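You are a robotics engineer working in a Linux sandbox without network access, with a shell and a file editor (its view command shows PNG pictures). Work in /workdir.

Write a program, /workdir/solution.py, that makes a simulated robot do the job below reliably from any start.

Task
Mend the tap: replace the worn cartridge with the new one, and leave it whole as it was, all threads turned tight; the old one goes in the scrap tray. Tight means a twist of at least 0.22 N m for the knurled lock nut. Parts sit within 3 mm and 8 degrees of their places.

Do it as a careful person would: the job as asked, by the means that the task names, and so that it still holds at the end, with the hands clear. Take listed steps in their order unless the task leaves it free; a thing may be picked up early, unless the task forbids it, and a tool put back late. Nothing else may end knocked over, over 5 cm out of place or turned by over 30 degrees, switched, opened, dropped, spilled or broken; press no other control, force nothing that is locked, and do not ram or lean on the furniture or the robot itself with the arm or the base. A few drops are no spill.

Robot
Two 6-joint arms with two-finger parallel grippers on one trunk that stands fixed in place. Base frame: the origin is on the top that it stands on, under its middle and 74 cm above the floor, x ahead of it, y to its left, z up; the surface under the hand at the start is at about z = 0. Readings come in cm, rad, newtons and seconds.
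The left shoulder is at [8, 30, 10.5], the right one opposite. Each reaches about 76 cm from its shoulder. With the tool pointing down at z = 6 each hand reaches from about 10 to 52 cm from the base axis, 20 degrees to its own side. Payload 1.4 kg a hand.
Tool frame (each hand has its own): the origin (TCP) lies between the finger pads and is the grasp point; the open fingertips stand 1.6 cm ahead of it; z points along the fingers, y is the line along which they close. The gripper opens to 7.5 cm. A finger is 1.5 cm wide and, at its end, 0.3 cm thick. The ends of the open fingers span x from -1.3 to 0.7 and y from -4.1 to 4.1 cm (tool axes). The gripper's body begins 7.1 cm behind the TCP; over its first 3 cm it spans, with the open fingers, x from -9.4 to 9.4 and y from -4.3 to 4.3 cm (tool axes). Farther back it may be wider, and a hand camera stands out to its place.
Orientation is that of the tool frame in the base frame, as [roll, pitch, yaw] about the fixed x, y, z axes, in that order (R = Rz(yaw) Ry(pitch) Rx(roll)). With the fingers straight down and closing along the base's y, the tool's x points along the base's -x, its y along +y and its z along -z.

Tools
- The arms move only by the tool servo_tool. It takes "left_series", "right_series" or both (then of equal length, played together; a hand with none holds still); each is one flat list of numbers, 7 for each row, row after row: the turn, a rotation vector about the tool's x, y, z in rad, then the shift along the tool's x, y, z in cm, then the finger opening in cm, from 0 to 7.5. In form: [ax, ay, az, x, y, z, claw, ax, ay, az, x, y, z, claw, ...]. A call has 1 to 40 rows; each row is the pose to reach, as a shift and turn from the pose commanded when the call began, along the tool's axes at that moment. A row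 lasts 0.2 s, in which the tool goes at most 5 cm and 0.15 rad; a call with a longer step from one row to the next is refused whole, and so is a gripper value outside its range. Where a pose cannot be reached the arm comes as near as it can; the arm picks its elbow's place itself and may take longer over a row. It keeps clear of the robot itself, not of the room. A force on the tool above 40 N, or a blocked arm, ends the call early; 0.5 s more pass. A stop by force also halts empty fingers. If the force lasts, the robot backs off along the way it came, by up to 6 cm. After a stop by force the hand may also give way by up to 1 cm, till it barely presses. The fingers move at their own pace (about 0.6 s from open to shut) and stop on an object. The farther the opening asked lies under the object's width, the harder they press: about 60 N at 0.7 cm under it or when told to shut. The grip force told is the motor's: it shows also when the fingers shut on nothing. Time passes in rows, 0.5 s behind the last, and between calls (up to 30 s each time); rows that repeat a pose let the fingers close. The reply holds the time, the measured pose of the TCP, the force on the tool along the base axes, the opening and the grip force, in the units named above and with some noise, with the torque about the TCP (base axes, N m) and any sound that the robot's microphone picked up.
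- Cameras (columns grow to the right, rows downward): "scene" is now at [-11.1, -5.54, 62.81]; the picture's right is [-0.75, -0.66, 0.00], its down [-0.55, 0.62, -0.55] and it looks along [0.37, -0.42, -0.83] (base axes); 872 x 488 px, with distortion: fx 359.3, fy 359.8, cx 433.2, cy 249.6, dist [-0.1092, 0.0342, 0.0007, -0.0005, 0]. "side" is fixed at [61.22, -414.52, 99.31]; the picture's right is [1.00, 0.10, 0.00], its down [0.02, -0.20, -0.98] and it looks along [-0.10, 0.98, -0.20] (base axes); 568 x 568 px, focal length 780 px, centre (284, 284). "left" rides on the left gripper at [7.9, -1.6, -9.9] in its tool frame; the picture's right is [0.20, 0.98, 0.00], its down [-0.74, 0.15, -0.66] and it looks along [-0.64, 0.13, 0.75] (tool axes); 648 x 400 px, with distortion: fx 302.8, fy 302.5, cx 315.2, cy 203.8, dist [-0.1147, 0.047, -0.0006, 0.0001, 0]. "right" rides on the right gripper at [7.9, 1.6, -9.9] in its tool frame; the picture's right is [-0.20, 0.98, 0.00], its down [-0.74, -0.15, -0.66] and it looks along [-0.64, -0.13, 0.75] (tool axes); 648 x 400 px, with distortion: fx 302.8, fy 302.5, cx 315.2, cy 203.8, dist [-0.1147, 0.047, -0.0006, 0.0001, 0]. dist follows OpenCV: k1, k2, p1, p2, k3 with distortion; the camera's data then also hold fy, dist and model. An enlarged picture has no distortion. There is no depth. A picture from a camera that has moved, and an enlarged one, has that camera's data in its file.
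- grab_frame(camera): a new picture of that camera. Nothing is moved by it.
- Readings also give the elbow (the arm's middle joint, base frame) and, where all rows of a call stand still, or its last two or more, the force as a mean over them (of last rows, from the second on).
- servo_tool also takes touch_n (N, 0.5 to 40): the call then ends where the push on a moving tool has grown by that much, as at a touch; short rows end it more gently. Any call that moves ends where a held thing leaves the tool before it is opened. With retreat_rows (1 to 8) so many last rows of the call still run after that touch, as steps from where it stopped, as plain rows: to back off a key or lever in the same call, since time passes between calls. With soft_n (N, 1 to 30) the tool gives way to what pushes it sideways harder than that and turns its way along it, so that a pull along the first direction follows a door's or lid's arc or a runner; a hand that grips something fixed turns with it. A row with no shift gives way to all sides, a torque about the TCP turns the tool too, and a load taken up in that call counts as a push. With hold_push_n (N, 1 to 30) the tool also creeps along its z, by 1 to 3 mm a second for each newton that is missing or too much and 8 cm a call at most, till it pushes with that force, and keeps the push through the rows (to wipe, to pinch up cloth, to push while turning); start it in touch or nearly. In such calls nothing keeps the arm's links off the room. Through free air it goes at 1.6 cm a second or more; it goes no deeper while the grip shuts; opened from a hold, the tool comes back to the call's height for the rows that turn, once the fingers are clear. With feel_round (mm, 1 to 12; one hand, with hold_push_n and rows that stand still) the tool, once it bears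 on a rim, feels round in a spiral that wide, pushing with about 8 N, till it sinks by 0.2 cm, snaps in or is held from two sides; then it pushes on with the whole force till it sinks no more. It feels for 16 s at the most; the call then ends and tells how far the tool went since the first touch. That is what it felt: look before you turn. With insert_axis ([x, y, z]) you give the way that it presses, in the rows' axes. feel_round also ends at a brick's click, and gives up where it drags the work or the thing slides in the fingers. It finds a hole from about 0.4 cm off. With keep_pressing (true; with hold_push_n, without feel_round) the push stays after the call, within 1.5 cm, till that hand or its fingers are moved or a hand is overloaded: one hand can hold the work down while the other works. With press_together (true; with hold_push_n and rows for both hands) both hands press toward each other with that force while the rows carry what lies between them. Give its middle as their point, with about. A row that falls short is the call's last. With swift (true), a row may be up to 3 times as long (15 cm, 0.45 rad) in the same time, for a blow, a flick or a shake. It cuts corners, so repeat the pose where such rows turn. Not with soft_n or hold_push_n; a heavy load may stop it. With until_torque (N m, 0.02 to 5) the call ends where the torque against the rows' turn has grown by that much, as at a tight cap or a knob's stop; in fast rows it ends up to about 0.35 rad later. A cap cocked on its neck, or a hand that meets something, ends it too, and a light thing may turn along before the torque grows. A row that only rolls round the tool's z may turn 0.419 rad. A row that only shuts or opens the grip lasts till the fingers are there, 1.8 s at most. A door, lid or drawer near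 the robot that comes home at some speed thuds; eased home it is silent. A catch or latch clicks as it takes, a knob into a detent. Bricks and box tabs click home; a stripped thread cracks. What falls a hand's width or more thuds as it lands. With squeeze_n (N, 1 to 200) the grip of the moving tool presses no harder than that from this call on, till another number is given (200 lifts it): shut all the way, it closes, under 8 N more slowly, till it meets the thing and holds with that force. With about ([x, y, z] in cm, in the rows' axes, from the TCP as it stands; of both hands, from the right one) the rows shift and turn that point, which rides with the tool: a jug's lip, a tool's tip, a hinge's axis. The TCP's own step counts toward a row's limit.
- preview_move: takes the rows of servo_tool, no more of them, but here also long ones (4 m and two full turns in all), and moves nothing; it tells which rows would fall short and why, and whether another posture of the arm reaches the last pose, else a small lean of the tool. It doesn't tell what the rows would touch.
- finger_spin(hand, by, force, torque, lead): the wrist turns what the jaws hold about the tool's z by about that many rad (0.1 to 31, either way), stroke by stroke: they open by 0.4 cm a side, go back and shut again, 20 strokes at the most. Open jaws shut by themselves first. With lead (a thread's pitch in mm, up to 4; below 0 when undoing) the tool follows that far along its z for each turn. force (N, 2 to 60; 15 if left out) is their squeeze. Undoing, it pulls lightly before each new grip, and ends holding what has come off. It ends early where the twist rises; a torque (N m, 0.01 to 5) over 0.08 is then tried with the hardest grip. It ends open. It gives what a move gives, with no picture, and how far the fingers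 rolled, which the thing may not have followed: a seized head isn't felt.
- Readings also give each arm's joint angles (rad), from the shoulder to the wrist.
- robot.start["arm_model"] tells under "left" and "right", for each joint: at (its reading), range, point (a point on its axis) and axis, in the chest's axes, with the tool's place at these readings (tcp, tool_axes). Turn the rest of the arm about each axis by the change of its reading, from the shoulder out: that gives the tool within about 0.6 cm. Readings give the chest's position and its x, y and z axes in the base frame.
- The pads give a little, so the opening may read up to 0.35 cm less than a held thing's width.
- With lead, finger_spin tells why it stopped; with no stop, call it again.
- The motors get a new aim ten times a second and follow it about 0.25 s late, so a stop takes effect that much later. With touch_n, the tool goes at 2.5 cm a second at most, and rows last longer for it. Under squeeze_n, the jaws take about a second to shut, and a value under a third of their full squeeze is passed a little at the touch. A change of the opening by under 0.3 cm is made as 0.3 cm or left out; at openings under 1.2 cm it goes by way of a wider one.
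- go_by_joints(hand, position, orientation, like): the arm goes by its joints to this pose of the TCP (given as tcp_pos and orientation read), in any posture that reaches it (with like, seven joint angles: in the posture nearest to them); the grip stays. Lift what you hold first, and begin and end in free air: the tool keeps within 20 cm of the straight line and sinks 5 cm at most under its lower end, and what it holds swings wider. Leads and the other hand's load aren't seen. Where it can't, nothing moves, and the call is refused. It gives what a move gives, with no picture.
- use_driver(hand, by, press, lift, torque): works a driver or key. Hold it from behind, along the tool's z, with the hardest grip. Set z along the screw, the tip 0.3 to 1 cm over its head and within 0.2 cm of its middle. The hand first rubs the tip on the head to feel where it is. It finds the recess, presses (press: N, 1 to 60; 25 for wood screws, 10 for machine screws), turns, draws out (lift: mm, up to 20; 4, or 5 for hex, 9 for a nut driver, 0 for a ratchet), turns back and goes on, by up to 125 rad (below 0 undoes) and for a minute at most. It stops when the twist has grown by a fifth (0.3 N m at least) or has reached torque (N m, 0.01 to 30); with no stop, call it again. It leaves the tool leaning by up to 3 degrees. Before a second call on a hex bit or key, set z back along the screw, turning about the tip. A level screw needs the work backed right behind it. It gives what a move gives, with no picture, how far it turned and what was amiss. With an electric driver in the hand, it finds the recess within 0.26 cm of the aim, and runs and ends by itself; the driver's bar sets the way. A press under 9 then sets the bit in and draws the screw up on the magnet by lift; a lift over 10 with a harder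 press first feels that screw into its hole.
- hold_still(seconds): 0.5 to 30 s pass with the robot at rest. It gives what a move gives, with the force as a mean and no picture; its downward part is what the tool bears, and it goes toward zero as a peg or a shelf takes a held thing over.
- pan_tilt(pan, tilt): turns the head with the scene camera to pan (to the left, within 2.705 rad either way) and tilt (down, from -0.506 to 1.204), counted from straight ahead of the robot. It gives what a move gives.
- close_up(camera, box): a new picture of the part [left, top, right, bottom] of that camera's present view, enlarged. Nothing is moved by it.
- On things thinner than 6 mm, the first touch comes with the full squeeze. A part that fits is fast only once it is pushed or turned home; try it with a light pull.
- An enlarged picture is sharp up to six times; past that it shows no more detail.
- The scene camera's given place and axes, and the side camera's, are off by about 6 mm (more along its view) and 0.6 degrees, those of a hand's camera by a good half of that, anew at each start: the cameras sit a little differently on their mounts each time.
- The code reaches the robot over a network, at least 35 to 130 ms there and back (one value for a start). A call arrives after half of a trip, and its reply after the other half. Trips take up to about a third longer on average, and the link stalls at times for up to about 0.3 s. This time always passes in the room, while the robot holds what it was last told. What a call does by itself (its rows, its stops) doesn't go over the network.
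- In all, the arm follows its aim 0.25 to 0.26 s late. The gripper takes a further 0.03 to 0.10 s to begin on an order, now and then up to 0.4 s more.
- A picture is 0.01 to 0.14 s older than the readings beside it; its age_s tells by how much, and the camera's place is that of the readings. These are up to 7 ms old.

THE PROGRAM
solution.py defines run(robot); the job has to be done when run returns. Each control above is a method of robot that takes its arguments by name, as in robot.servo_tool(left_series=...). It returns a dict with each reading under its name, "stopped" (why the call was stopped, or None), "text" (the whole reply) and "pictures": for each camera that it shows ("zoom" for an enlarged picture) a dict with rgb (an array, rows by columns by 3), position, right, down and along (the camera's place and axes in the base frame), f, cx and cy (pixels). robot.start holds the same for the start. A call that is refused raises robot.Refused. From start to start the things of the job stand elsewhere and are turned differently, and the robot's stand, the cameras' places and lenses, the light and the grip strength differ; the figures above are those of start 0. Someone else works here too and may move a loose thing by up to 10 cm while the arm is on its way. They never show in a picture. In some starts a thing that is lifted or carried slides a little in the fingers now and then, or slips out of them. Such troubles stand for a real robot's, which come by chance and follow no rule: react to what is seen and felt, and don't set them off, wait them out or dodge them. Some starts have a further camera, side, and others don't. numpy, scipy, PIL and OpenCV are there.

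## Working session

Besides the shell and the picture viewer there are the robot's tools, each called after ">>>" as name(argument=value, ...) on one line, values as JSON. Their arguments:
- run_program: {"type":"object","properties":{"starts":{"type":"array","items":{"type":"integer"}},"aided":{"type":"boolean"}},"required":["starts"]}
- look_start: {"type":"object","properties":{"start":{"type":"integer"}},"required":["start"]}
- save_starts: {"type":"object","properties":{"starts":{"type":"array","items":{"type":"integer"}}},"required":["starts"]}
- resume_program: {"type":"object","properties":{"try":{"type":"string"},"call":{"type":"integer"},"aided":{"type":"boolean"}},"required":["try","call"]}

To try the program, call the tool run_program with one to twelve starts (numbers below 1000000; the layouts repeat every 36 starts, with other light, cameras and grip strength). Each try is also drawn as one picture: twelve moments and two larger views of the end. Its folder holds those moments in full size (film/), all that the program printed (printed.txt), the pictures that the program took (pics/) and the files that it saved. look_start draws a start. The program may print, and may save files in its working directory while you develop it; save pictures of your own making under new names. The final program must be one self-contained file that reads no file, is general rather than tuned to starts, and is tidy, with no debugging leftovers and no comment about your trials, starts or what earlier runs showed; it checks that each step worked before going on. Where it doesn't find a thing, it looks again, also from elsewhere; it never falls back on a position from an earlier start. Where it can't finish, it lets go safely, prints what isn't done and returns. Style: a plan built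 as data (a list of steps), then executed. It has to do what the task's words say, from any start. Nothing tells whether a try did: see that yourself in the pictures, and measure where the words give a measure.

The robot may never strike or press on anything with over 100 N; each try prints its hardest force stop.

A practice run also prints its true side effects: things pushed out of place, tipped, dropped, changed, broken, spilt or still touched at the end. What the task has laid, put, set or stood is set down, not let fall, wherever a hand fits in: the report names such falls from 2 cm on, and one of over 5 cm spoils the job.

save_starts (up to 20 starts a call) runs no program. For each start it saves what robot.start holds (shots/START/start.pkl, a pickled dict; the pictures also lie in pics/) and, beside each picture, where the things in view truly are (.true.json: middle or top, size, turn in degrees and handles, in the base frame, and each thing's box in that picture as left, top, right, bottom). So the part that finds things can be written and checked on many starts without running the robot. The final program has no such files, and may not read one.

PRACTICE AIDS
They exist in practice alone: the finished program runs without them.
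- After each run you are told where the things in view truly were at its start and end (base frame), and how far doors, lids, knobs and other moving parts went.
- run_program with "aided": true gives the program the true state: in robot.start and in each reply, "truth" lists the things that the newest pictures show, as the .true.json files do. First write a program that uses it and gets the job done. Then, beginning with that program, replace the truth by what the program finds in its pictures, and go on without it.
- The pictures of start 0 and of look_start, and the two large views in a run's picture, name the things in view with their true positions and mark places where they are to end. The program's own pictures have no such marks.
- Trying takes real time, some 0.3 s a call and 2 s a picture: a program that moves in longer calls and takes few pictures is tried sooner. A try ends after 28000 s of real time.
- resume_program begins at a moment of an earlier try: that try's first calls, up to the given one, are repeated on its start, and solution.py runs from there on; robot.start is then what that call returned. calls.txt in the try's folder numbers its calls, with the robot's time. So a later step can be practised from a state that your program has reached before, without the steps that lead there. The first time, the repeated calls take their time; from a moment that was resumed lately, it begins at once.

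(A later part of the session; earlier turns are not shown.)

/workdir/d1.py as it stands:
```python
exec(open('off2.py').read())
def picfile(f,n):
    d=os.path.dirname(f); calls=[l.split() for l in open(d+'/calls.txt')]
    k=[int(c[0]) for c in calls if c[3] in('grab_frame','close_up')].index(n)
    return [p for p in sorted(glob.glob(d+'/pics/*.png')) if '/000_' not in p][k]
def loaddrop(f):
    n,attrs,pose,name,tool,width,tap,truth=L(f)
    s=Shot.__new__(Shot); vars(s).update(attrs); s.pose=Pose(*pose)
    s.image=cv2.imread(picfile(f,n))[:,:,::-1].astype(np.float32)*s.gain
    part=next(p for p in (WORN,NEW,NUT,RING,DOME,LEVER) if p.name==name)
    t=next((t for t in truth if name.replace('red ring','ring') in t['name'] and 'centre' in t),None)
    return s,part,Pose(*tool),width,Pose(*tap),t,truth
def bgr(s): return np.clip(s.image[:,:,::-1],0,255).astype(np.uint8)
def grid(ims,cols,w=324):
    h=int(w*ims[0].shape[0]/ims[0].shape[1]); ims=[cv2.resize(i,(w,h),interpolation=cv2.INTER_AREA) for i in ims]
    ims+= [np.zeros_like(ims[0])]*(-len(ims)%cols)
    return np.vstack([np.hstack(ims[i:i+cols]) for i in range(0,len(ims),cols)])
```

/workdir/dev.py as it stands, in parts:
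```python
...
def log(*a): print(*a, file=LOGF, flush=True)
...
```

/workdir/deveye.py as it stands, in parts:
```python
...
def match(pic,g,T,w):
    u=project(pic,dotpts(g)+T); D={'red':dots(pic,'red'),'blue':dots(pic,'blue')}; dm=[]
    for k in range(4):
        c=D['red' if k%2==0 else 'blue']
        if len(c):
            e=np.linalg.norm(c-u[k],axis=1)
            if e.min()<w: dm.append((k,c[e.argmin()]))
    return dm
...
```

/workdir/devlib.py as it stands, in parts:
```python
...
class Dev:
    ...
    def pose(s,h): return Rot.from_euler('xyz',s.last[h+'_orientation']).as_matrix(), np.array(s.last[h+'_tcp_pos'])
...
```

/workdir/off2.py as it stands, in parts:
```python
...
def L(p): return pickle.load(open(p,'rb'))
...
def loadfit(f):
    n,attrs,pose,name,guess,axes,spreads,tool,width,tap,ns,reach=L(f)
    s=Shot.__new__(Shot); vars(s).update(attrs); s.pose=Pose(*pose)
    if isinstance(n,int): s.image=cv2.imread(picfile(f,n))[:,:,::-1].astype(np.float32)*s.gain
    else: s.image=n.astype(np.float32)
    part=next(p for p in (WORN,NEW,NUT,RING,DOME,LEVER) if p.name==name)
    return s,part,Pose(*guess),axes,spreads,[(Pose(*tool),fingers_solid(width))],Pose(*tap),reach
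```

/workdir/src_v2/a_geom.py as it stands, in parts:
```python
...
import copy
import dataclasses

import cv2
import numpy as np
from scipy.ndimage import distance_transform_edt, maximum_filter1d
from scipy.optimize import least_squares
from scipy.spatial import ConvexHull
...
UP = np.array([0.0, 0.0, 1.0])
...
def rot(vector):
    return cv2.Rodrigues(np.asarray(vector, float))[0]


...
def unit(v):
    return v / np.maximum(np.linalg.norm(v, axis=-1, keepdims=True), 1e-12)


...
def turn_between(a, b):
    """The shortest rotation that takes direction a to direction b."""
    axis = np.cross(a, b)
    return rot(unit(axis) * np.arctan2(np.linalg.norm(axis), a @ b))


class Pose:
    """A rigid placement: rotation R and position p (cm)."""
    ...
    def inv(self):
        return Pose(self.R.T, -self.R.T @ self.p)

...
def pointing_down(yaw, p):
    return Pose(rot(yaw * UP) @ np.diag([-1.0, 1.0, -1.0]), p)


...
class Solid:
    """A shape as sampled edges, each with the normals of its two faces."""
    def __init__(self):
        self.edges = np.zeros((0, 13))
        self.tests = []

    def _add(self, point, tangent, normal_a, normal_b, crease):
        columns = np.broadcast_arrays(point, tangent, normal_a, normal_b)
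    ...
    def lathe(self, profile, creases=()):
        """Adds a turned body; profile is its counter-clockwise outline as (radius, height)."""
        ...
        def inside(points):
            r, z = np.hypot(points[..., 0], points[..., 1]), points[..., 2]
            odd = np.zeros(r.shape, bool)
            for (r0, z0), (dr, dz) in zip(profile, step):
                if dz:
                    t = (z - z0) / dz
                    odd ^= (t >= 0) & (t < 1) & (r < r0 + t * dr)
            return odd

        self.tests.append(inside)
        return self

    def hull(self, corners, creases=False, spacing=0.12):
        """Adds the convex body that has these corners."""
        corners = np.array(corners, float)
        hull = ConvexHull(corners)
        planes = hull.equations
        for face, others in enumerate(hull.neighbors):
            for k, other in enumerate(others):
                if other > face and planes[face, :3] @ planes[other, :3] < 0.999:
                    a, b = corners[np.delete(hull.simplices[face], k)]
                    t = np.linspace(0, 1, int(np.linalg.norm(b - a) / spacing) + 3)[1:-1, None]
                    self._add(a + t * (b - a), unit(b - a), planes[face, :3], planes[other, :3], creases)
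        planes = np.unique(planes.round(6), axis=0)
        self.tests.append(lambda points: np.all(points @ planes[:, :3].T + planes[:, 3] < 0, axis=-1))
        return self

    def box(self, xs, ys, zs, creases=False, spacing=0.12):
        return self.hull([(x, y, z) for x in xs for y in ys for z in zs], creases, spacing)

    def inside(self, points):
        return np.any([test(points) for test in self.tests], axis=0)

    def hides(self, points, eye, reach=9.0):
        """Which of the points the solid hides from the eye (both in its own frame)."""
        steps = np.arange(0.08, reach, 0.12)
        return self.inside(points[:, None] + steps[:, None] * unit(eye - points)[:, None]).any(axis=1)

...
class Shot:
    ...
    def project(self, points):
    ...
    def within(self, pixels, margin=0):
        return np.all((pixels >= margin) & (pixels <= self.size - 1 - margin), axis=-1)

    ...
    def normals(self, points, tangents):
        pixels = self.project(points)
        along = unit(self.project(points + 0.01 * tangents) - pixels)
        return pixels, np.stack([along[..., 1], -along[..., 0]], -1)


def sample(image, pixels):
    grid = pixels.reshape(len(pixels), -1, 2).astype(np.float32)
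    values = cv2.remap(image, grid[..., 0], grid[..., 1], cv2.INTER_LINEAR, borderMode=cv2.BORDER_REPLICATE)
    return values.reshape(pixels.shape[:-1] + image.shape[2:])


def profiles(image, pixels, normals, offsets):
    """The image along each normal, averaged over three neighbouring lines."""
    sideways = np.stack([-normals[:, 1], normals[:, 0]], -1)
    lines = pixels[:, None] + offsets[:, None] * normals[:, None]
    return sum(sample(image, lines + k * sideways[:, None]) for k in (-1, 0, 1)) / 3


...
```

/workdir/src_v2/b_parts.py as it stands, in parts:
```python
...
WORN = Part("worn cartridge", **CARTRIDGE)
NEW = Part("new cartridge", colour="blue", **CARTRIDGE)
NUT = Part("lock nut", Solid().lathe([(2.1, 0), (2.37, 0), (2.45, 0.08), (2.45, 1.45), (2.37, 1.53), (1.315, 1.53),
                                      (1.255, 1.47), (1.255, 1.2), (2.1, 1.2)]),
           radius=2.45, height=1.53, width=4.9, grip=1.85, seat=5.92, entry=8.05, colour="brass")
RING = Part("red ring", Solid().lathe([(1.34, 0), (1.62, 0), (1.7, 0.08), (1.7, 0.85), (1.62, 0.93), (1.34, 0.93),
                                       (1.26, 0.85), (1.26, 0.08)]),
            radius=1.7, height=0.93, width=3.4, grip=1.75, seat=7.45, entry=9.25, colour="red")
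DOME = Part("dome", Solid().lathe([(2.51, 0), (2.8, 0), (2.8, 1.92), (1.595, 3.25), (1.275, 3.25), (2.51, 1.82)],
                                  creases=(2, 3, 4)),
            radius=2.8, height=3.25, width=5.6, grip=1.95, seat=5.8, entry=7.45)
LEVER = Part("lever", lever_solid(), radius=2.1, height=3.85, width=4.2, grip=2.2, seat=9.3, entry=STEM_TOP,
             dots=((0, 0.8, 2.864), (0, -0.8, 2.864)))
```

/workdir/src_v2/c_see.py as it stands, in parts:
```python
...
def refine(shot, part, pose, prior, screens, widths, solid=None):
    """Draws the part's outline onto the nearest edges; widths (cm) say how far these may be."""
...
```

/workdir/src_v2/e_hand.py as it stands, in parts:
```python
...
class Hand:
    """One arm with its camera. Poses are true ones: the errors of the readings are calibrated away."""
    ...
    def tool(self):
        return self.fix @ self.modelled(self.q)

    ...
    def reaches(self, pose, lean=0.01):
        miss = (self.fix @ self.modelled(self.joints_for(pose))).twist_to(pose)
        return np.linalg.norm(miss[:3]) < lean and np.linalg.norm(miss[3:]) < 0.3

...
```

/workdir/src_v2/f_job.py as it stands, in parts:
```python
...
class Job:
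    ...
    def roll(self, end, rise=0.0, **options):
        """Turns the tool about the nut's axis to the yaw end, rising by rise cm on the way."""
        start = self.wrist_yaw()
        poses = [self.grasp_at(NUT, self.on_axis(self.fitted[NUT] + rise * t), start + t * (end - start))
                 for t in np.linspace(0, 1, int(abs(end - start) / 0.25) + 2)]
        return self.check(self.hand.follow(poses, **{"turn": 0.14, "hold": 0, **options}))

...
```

View /workdir/view/a.jpg

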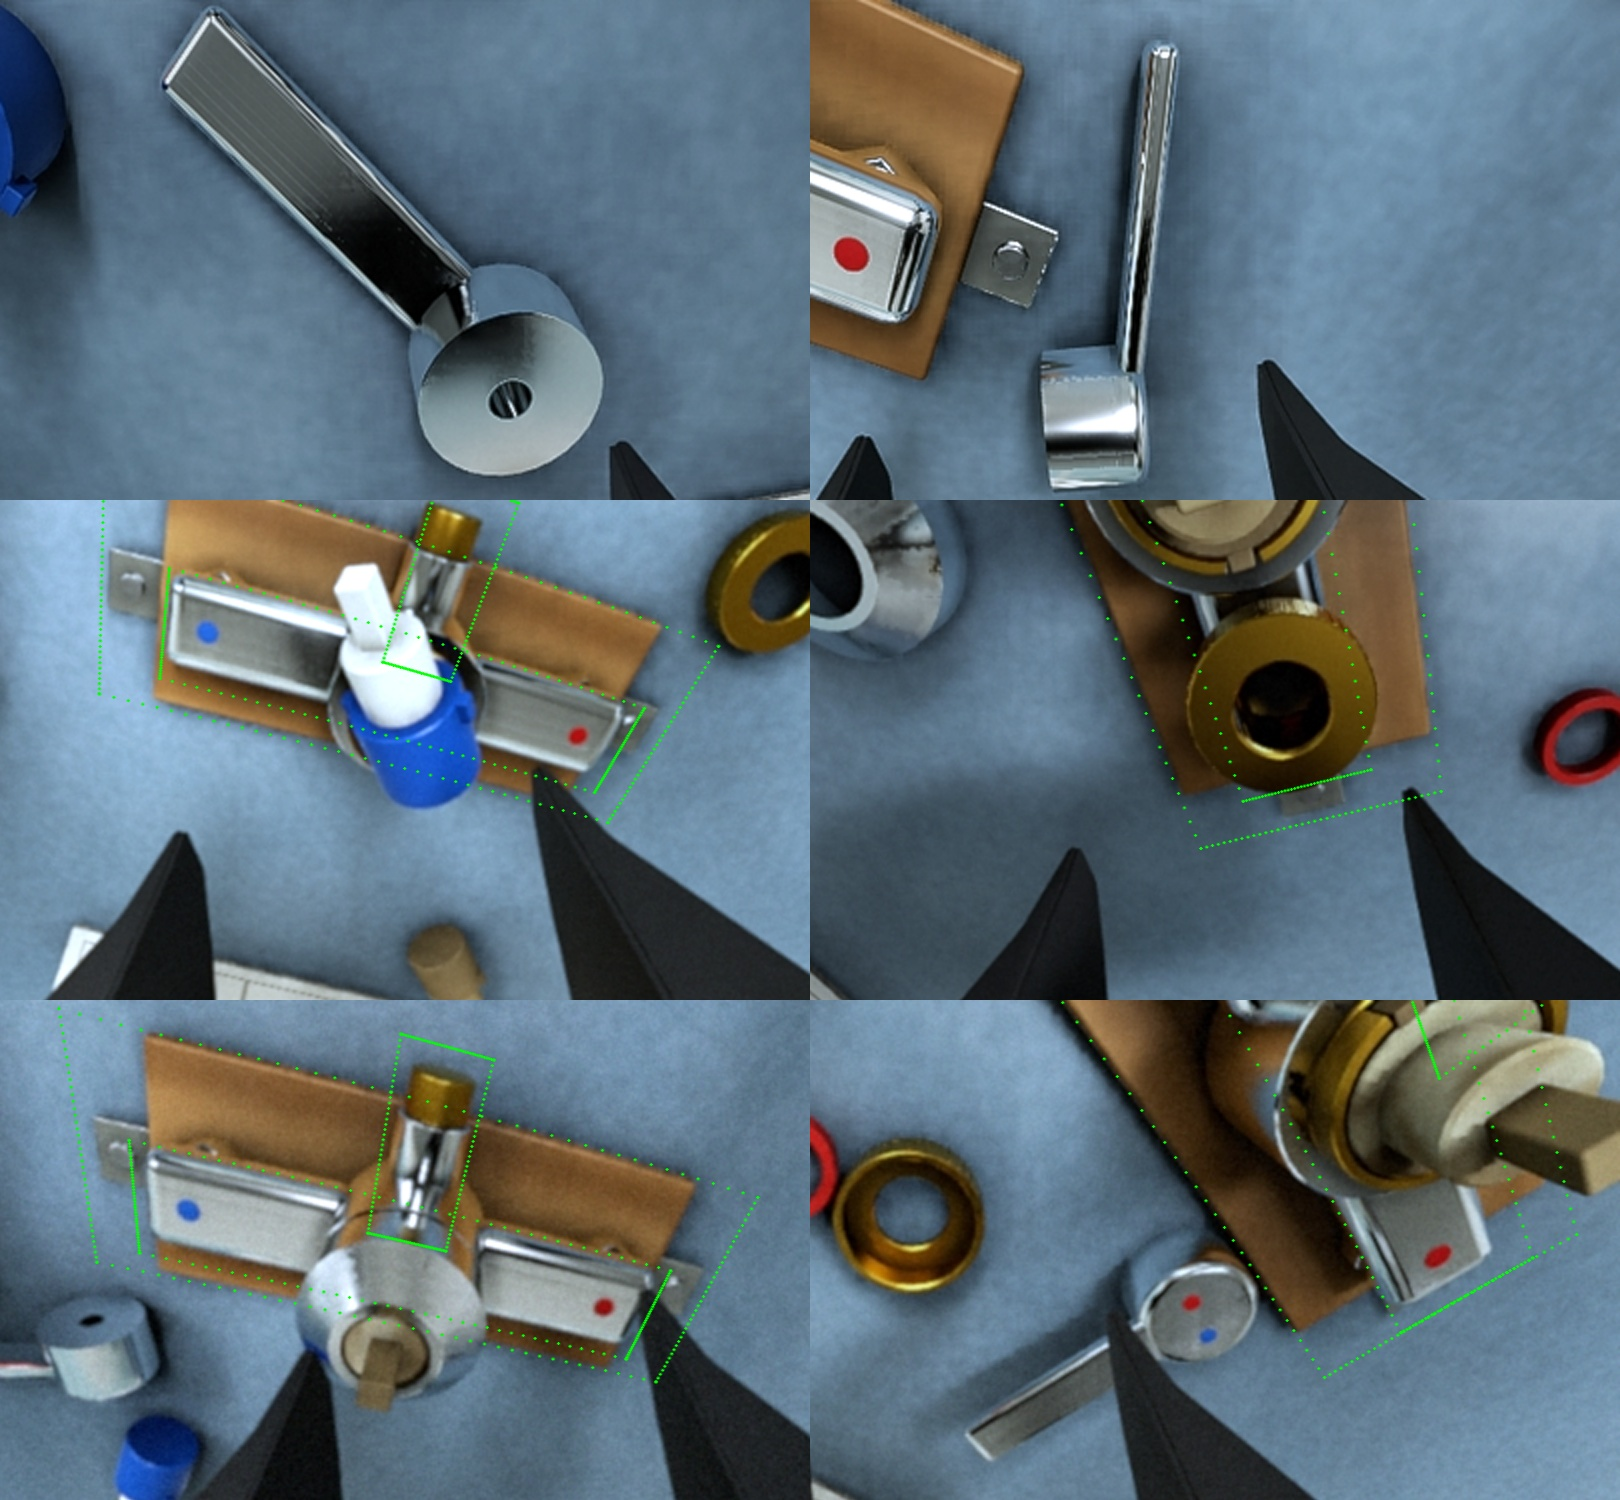

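```bash
cd /workdir; cat > /tmp/v.py <<'E'
exec(open('d1.py').read())
import re,time
class R: start=L('shots/0/start.pkl')
h=Hand(R,'right'); print(h.chain.low,h.chain.high); print(h.chain.points, h.chain.tool.p)
t=time.time();n=0
for z in (3.0,10):
  print('z',z)
  for lean in (-42,-32,-20,0,30,45,56):
    row=''
    for r in (18,23,28,33,38,44,52):
        s=''
        for sw in np.radians(np.arange(-180,180,30)):
            p=pointing_down(sw,(6+r,-30,z)); p=Pose(p.R@rot((0,-np.radians(lean),0)),p.p); s+='#' if h.reaches(p,0.04) else '.'; n+=1
        row+=f' {r}:{s}'
    print(f'{lean:4}',row)
p=pointing_down(0,(30,-30,3)); p=Pose(p.R@rot((0,-np.radians(50),0)),p.p); print(p@(10.3,0,-11), (time.time()-t)/n)
S=collections.defaultdict(list)
for f in glob.glob('runs/020_*/log.txt'):
    for l in open(f):
        m=re.match(r'\s+fit#\d+ (.*?) sup ([\d.]+) tap \[(.*?)\].*tool \[(.*?)\]',l)
        if m:
            w=np.array(m[3].split(),float); tl=np.array(m[4].split(),float); part=next(p for p in (WORN,NEW,NUT,RING,DOME,LEVER) if p.name==m[1])
            kind='held' if abs(tl[2]-part.grip)<.6 and abs(tl[0])<1 else 'tap' if np.hypot(*w[:2])<1 else 'bench'
            S[m[1],kind].append(float(m[2]))
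for k in sorted(S): print(k,len(S[k]),np.percentile(S[k],[0,5,25,50,100]))
E
python3 /tmp/v.py
```

```text
[-2.558 -1.511  0.06  -1.511  0.06  -2.034] [2.994 2.034 3.029 1.511 3.082 2.034]
[[  6.   -30.     6.41]
 [  8.   -29.99  10.5 ]
 [ 19.1  -29.94  34.46]
 [ 44.18 -29.84  37.12]
 [ 48.18 -29.83  29.75]
 [ 44.26 -29.81  26.19]] [ 39.94 -29.67  13.06]
z 3.0
 -42  18:.########### 23:..####.####. 28:..###...###. 33:..##.....##. 38:..##.....##. 44:..##.....##. 52:..#.......#.
 -32  18:.########### 23:..#########. 28:..####.####. 33:..###...###. 38:..###...###. 44:..##.....##. 52:..#.......#.
 -20  18:..#########. 23:..#########. 28:..#########. 33:..#########. 38:..###...###. 44:..##.....##. 52:..#.......#.
   0  18:..#########. 23:..#########. 28:..#########. 33:..#########. 38:..#########. 44:..#########. 52:..#.......#.
  30  18:...#######.. 23:...#######.. 28:...#######.. 33:...#######.. 38:...#######.. 44:...#######.. 52:....#####...
  45  18:....#####... 23:...#######.. 28:...#######.. 33:...#######.. 38:...#######.. 44:...#######.. 52:....#####...
  56  18:....#####... 23:....#####... 28:....#####... 33:....#####... 38:...#######.. 44:...#######.. 52:....#####...
z 10
 -42  18:.###.....### 23:..##.....##. 28:..##.....##. 33:..##.....##. 38:..##.....##. 44:..#.......#. 52:..#.......#.
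 -32  18:.####...#### 23:..###...###. 28:..###...###. 33:..##.....##. 38:..##.....##. 44:..##.....##. 52:..#.......#.
 -20  18:..#########. 23:..#########. 28:..####.####. 33:..###...###. 38:..##.....##. 44:..##.....##. 52:..#.......#.
   0  18:..#########. 23:..#########. 28:..#########. 33:..#########. 38:..#########. 44:..###...###. 52:............
  30  18:...#######.. 23:...#######.. 28:...#######.. 33:...#######.. 38:...#######.. 44:...#######.. 52:....#####...
  45  18:....#####... 23:...#######.. 28:...#######.. 33:...#######.. 38:...#######.. 44:....#####... 52:....#####...
  56  18:....#####... 23:....#####... 28:....#####... 33:....#####... 38:....#####... 44:....#####... 52:....#####...
[ 14.953 -30.      2.18 ] 0.0013718753039431409
('dome', 'bench') 35 [0.08  0.683 0.825 0.84  0.94 ]
('dome', 'held') 42 [0.75  0.772 0.84  0.86  0.92 ]
('dome', 'tap') 10 [0.74  0.754 0.775 0.805 0.86 ]
('lever', 'bench') 33 [0.62  0.712 0.79  0.83  0.92 ]
('lever', 'held') 53 [0.5   0.552 0.7   0.77  0.89 ]
('lever', 'tap') 10 [0.71  0.714 0.742 0.78  0.85 ]
('lock nut', 'bench') 131 [0.08  0.16  0.285 0.44  0.93 ]
('lock nut', 'held') 52 [0.33  0.365 0.758 0.82  0.91 ]
('lock nut', 'tap') 17 [0.29  0.298 0.35  0.81  0.91 ]
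('new cartridge', 'bench') 34 [0.68  0.686 0.77  0.85  0.93 ]
('new cartridge', 'held') 22 [0.74  0.801 0.86  0.9   0.96 ]
('new cartridge', 'tap') 11 [0.73  0.76  0.795 0.81  0.88 ]
('red ring', 'bench') 37 [0.06  0.668 0.84  0.88  0.94 ]
('red ring', 'held') 43 [0.91 0.93 0.94 0.97 0.99]
('red ring', 'tap') 12 [0.54  0.612 0.748 0.82  0.87 ]
('worn cartridge', 'bench') 11 [0.69  0.705 0.755 0.77  0.85 ]
('worn cartridge', 'held') 11 [0.81  0.815 0.85  0.88  0.89 ]
```

```bash
cd /workdir; python3 - <<'E'
import re
def sub(f,a,b,n=1):
    s=open(f).read(); assert s.count(a)>=1,(f,a); open(f,'w').write(s.replace(a,b) if n==0 else s.replace(a,b,n))
A='src/a_geom.py'
sub(A,'import dataclasses\n','import dataclasses\nimport functools\n')
sub(A,'import numpy as np\n','import numpy as np\nfrom numpy.lib.stride_tricks import sliding_window_view\n')
sub(A,'''    axis = np.cross(a, b)
    return rot(unit(axis) * np.arctan2(np.linalg.norm(axis), a @ b))
''','''    axis = np.cross(a, b) + [0, 1e-9, 0]
    return rot(unit(axis) * np.arctan2(np.linalg.norm(axis), a @ b))


def circle(count, radius=1.0, z=0.0):
    angles = np.arange(count) * 2 * np.pi / count
    return np.c_[radius * np.cos(angles), radius * np.sin(angles), np.full(count, z)]


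def sphere(count):
    """Directions that are spread evenly all round."""
    k = np.arange(count) + 0.5
    z, around = 1 - 2 * k / count, np.pi * (1 + 5 ** 0.5) * k
    return np.c_[np.sqrt(1 - z * z)[:, None] * np.c_[np.cos(around), np.sin(around)], z]


def corners_of(xs, ys, zs):
    return np.array([(x, y, z) for x in xs for y in ys for z in zs], float)
''')
sub(A,'''        self.tests = []
''','''        self.tests = []
        self.pieces = []
''')
sub(A,'''        self.tests.append(inside)
''','''        self.tests.append(inside)
        points = np.vstack([circle(16, r, z) for r, z in profile if r > 0])
        self.pieces.append(points[ConvexHull(points).vertices])
''')
sub(A,'''planes[:, 3] < 0, axis=-1))
''','''planes[:, 3] < 0, axis=-1))
        self.pieces.append(corners)
''')
sub(A,'''        return self.hull([(x, y, z) for x in xs for y in ys for z in zs], creases, spacing)
''','''        return self.hull(corners_of(xs, ys, zs), creases, spacing)
''')
sub(A,'''        return pixels, np.stack([along[..., 1], -along[..., 0]], -1)
''','''        return pixels, np.stack([along[..., 1], -along[..., 0]], -1)

    def covered(self, pieces):
        """Which pixels show one of the convex pieces, each given by its corners."""
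        mask = np.zeros(self.image.shape[:2], np.uint8)
        for piece in pieces:
            pixels = np.clip(self.project(np.vstack([piece, (piece + np.roll(piece, 1, 0)) / 2])), -9999, 9999)
            cv2.fillConvexPoly(mask, cv2.convexHull(pixels.round().astype(np.int32)), 1)
        return mask > 0
''')
sub(A,'''def profiles(''','''def widened(mask, radius):
    disc = cv2.getStructuringElement(cv2.MORPH_ELLIPSE, (2 * radius + 1,) * 2)
    return cv2.dilate(mask.astype(np.float32), disc)


def profiles(''')
E
cat > src/b_parts.py <<'E'


# ---------------------------------------------------------------- what the things look like

BOARD = np.array([4.49, 9.99, 0.2, 0.67])
BODY_DOTS = np.array([(0, 7.505, 3.557), (0, -7.505, 3.557)])
BODY_TOP, STEM_TOP = 7.1, 11.2
THREAD_PITCH, THREAD_LENGTH = 0.15, 0.48
TRAY = np.array([6.5, 5.5, 2.8])
TRAY_FLOOR = 0.4
FINGER_OUTLINE = np.array([(0.63, 0.63, -0.5), (0.604, 0.278, 1.575), (0.604, 0, 1.575),
                           (-0.47, 0, 1.585), (-1.665, 0, 0.3), (-4.135, 0.16, -2.5)])


def fingers_solid(opening):
    solid = Solid()
    waist = [(x, y, -0.7) for x in (0.65, -2.6) for y in (0, 0.7)]
    tip = [(x, y, 1.62) for x in (0.65, -0.5) for y in (0, 0.32)] + [(-1.7, 0, 0.3)]
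    knee = [(x, y, -2.5) for x in (0.65, -4.2) for y in (0, 1.35)]
    root = [(x, y, z) for x in (0.65, -9.4) for y in (0, 2.4) for z in (-4.4, -6.2)]
    for side in (-1, 1):
        for corners in (tip + waist, waist + knee, knee + root):
            solid.hull((np.array(corners) + [0, opening / 2, 0]) * [1, side, 1], spacing=0.9)
    return solid.box((-9.4, 0.7), (-4.4, 4.4), (-8.5, -6.1), spacing=1.5)


def hand_points(opening):
    """Points on the gripper, its camera and the wrist, in the tool's frame; all but the tips with a margin."""
    finger = [(0.6, 0.3, 1.6), (-0.5, 0.3, 1.6), (-1.7, 0.5, 0.3), (0.6, 0.7, -0.7), (-2.9, 0.9, -1.0),
              (-4.2, 1.4, -2.3), (0.7, 1.6, -3), (-6.7, 2, -3.6), (-9.8, 2.4, -3.9), (-9.8, 0, -3.9), (0.9, 2.5, -5.4)]
    fingers = [(x, side * (y + opening / 2), z) for x, y, z in finger for side in (-1, 1)]
    palm = corners_of((-9.6, -6, -2.5, 1), (-2.2, 0, 2.2), [-5.8])
    camera = np.vstack([corners_of([x], (-3.2, 0, 3.2), [z]) for x, z in ((5, -9), (9.4, -8.8), (10.8, -10.6))])
    wrist = np.vstack([circle(8, 5, -13), circle(12, 11, -15)[3:10]]) - [4.4, 0, 0]
    return np.vstack([fingers, palm, camera, wrist])


def cartridge_body():
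    return Solid().lathe([(0, 0), (1.58, 0), (1.75, 0.17), (1.75, 3.4), (1.65, 3.5), (1.2, 3.5),
                          (1.2, 5.54), (1.09, 5.65), (0, 5.65)], creases=(5,))


def with_keys(solid):
    """Adds the cartridge's square stem and its two lugs."""
    solid.box((-0.445, 0.445), (-0.445, 0.445), (5.55, 7.6), spacing=0.07)
    for side in (-1, 1):
        solid.box((-0.235, 0.235), (1.6 * side, 2.045 * side), (2.66, 3.48), spacing=0.07)
    return solid


def lever_solid():
    hub = [(0.5, 0), (2.1, 0), (2.1, 2.56), (1.79, 2.86), (0, 2.86), (0, 1.9), (0.5, 1.9)]
    handle = [(x, side * y, z) for side in (-1, 1) for x, low, high in ((-1.2, 1.99, 2.66), (-9.14, 3.1, 3.81))
              for y, z in ((0.79, low), (0.94, low + 0.15), (0.94, high - 0.15), (0.79, high))]
    return Solid().lathe(hub).hull(handle, spacing=0.2)


@dataclasses.dataclass(eq=False)
class Part:
    """A part of the tap; its frame has the origin under its axis and, when fitted, the tap's axes."""

    name: str
    solid: Solid
    colour: str
    width: float            # across the fingers
    waist: tuple            # the heights between which it has that width
    grip: float             # height of the TCP over its foot
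    seat: float             # height of its foot when it is fitted
    entry: float            # height of its foot where the close fit begins
    keyed: bool = False
    dots: tuple = ()

    def __post_init__(self):
        self.corners = np.vstack(self.solid.pieces)
        low, high = self.corners.min(axis=0), self.corners.max(axis=0)
        self.radius, self.height, self.middle = high[1], high[2], (low + high) / 2
        points = np.random.default_rng(0).uniform(low, high, (1500, 3))
        self.filling = points[self.solid.inside(points)][:200]
        self.opening = min(self.width + 2.0, 7.5)
        self.clear = BODY_TOP if self.keyed else STEM_TOP       # height of its foot when just free of the tap
        self.pinch = np.mean(self.waist) * UP


CARTRIDGE_BODY, CARTRIDGE_KEYS = cartridge_body(), with_keys(Solid())
TAP_BODY = (Solid().lathe([(0, 0), (2.8, 0), (2.8, 5.8), (2.1, 5.8), (2.1, 7.1), (1.7, 7.1), (1.7, 3.5), (0, 3.5)])
            .box((-1.6, 1.6), (-8.9, 8.9), (0.7, 3.4), spacing=2))
CARTRIDGE = dict(solid=with_keys(cartridge_body()), width=2.4, waist=(3.6, 5.5), grip=5.35, seat=3.6, entry=BODY_TOP,
                 keyed=True)
WORN = Part("worn cartridge", colour="tan", **CARTRIDGE)
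NEW = Part("new cartridge", colour="blue", **CARTRIDGE)
NUT = Part("lock nut", Solid().lathe([(2.1, 0), (2.37, 0), (2.45, 0.08), (2.45, 1.45), (2.37, 1.53), (1.315, 1.53),
                                      (1.255, 1.47), (1.255, 1.2), (2.1, 1.2)]),
           "brass", width=4.9, waist=(0, 1.53), grip=1.85, seat=5.92, entry=8.05)
RING = Part("red ring", Solid().lathe([(1.34, 0), (1.62, 0), (1.7, 0.08), (1.7, 0.85), (1.62, 0.93), (1.34, 0.93),
                                       (1.26, 0.85), (1.26, 0.08)]),
            "red", width=3.4, waist=(0, 0.93), grip=1.75, seat=7.45, entry=9.25)
DOME = Part("dome", Solid().lathe([(2.51, 0), (2.8, 0), (2.8, 1.92), (1.595, 3.25), (1.275, 3.25), (2.51, 1.82)],
                                  creases=(2, 3, 4)),
            "chrome", width=5.6, waist=(0, 1.92), grip=1.95, seat=5.8, entry=7.45)
LEVER = Part("lever", lever_solid(), "chrome", width=4.2, waist=(0, 2.56), grip=2.2, seat=9.3, entry=STEM_TOP,
             dots=((0, 0.8, 2.864), (0, -0.8, 2.864)))
E
cat > /tmp/v.py <<'E'
exec(open('d1.py').read())
rows=collections.defaultdict(list)
for f in sorted(glob.glob('runs/020_*/fit_*.pkl'))[::3]:
    s,part,guess,axes,spreads,screens,tap,reach=loadfit(f)
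    fit=refine(s,part,guess,(guess,axes,spreads),screens,(0.3,0.15,.07,.04))
    if fit.support<.6: continue
    P=fit.pose@part.filling; P=P[~screens[0][1].hides(screens[0][0].inv()@P,screens[0][0].inv()@s.pose.p)]
    c=sample(s.image,s.project(P))+1; r,g,b=c.T
    rows[part.name].append(np.c_[(r-b)/(r+b+30),g/r,g,(r-g)/(r+g+30)])
    if part is NUT or part is DOME:
        B=tap@np.c_[np.random.uniform(2.8,4,50)*np.random.choice([-1,1],50),np.random.uniform(4,9,50),np.full(50,.7)]; px=s.project(B); px=px[s.within(px,2)]
        if len(px)>5: r,g,b=(sample(s.image,px)+1).T; rows['wood'].append(np.c_[(r-b)/(r+b+30),g/r,g,(r-g)/(r+g+30)])
for k,v in rows.items(): print(k,len(v)); print(np.percentile(np.vstack(v),[5,25,50,75,95],axis=0).T.round(2))
E
python3 /tmp/v.py
```

```text
dome 29
[[ -0.21  -0.19  -0.06  -0.03   0.05]
 [  0.88   1.07   1.16   1.31   1.43]
 [  4.4   40.76 112.56 137.76 187.2 ]
 [ -0.13  -0.11  -0.05  -0.03   0.03]]
wood 23
[[-0.02  0.32  0.35  0.37  0.41]
 [ 0.66  0.69  0.71  0.73  1.06]
 [38.31 50.54 60.68 70.39 83.43]
 [-0.02  0.13  0.14  0.15  0.17]]
red ring 27
[[ 0.14  0.48  0.6   0.67  0.73]
 [ 0.06  0.1   0.15  0.21  0.61]
 [ 3.16  8.38 17.85 29.24 72.08]
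 [ 0.16  0.49  0.59  0.65  0.7 ]]
worn cartridge 8
[[  0.05   0.1    0.17   0.22   0.33]
 [  0.67   0.86   0.9    0.98   1.03]
 [ 25.8   62.31  95.25 133.99 183.9 ]
 [ -0.01   0.01   0.04   0.06   0.14]]
new cartridge 18
[[ -0.69  -0.61  -0.09  -0.05  -0.02]
 [  1.03   1.07   1.11   2.75   4.2 ]
 [ 39.82  71.01 142.57 193.73 222.24]
 [ -0.44  -0.34  -0.05  -0.03  -0.01]]
lock nut 31
[[  0.1    0.36   0.47   0.57   0.64]
 [  0.49   0.63   0.72   0.79   1.01]
 [  8.32  19.94  41.81  62.82 126.41]
 [ -0.     0.09   0.12   0.14   0.18]]
lever 26
[[ -0.19  -0.05  -0.01   0.01   0.06]
 [  0.66   0.99   1.08   1.22   1.62]
 [  1.62   3.67   8.33  54.2  162.65]
 [ -0.12  -0.04  -0.02   0.     0.04]]
```

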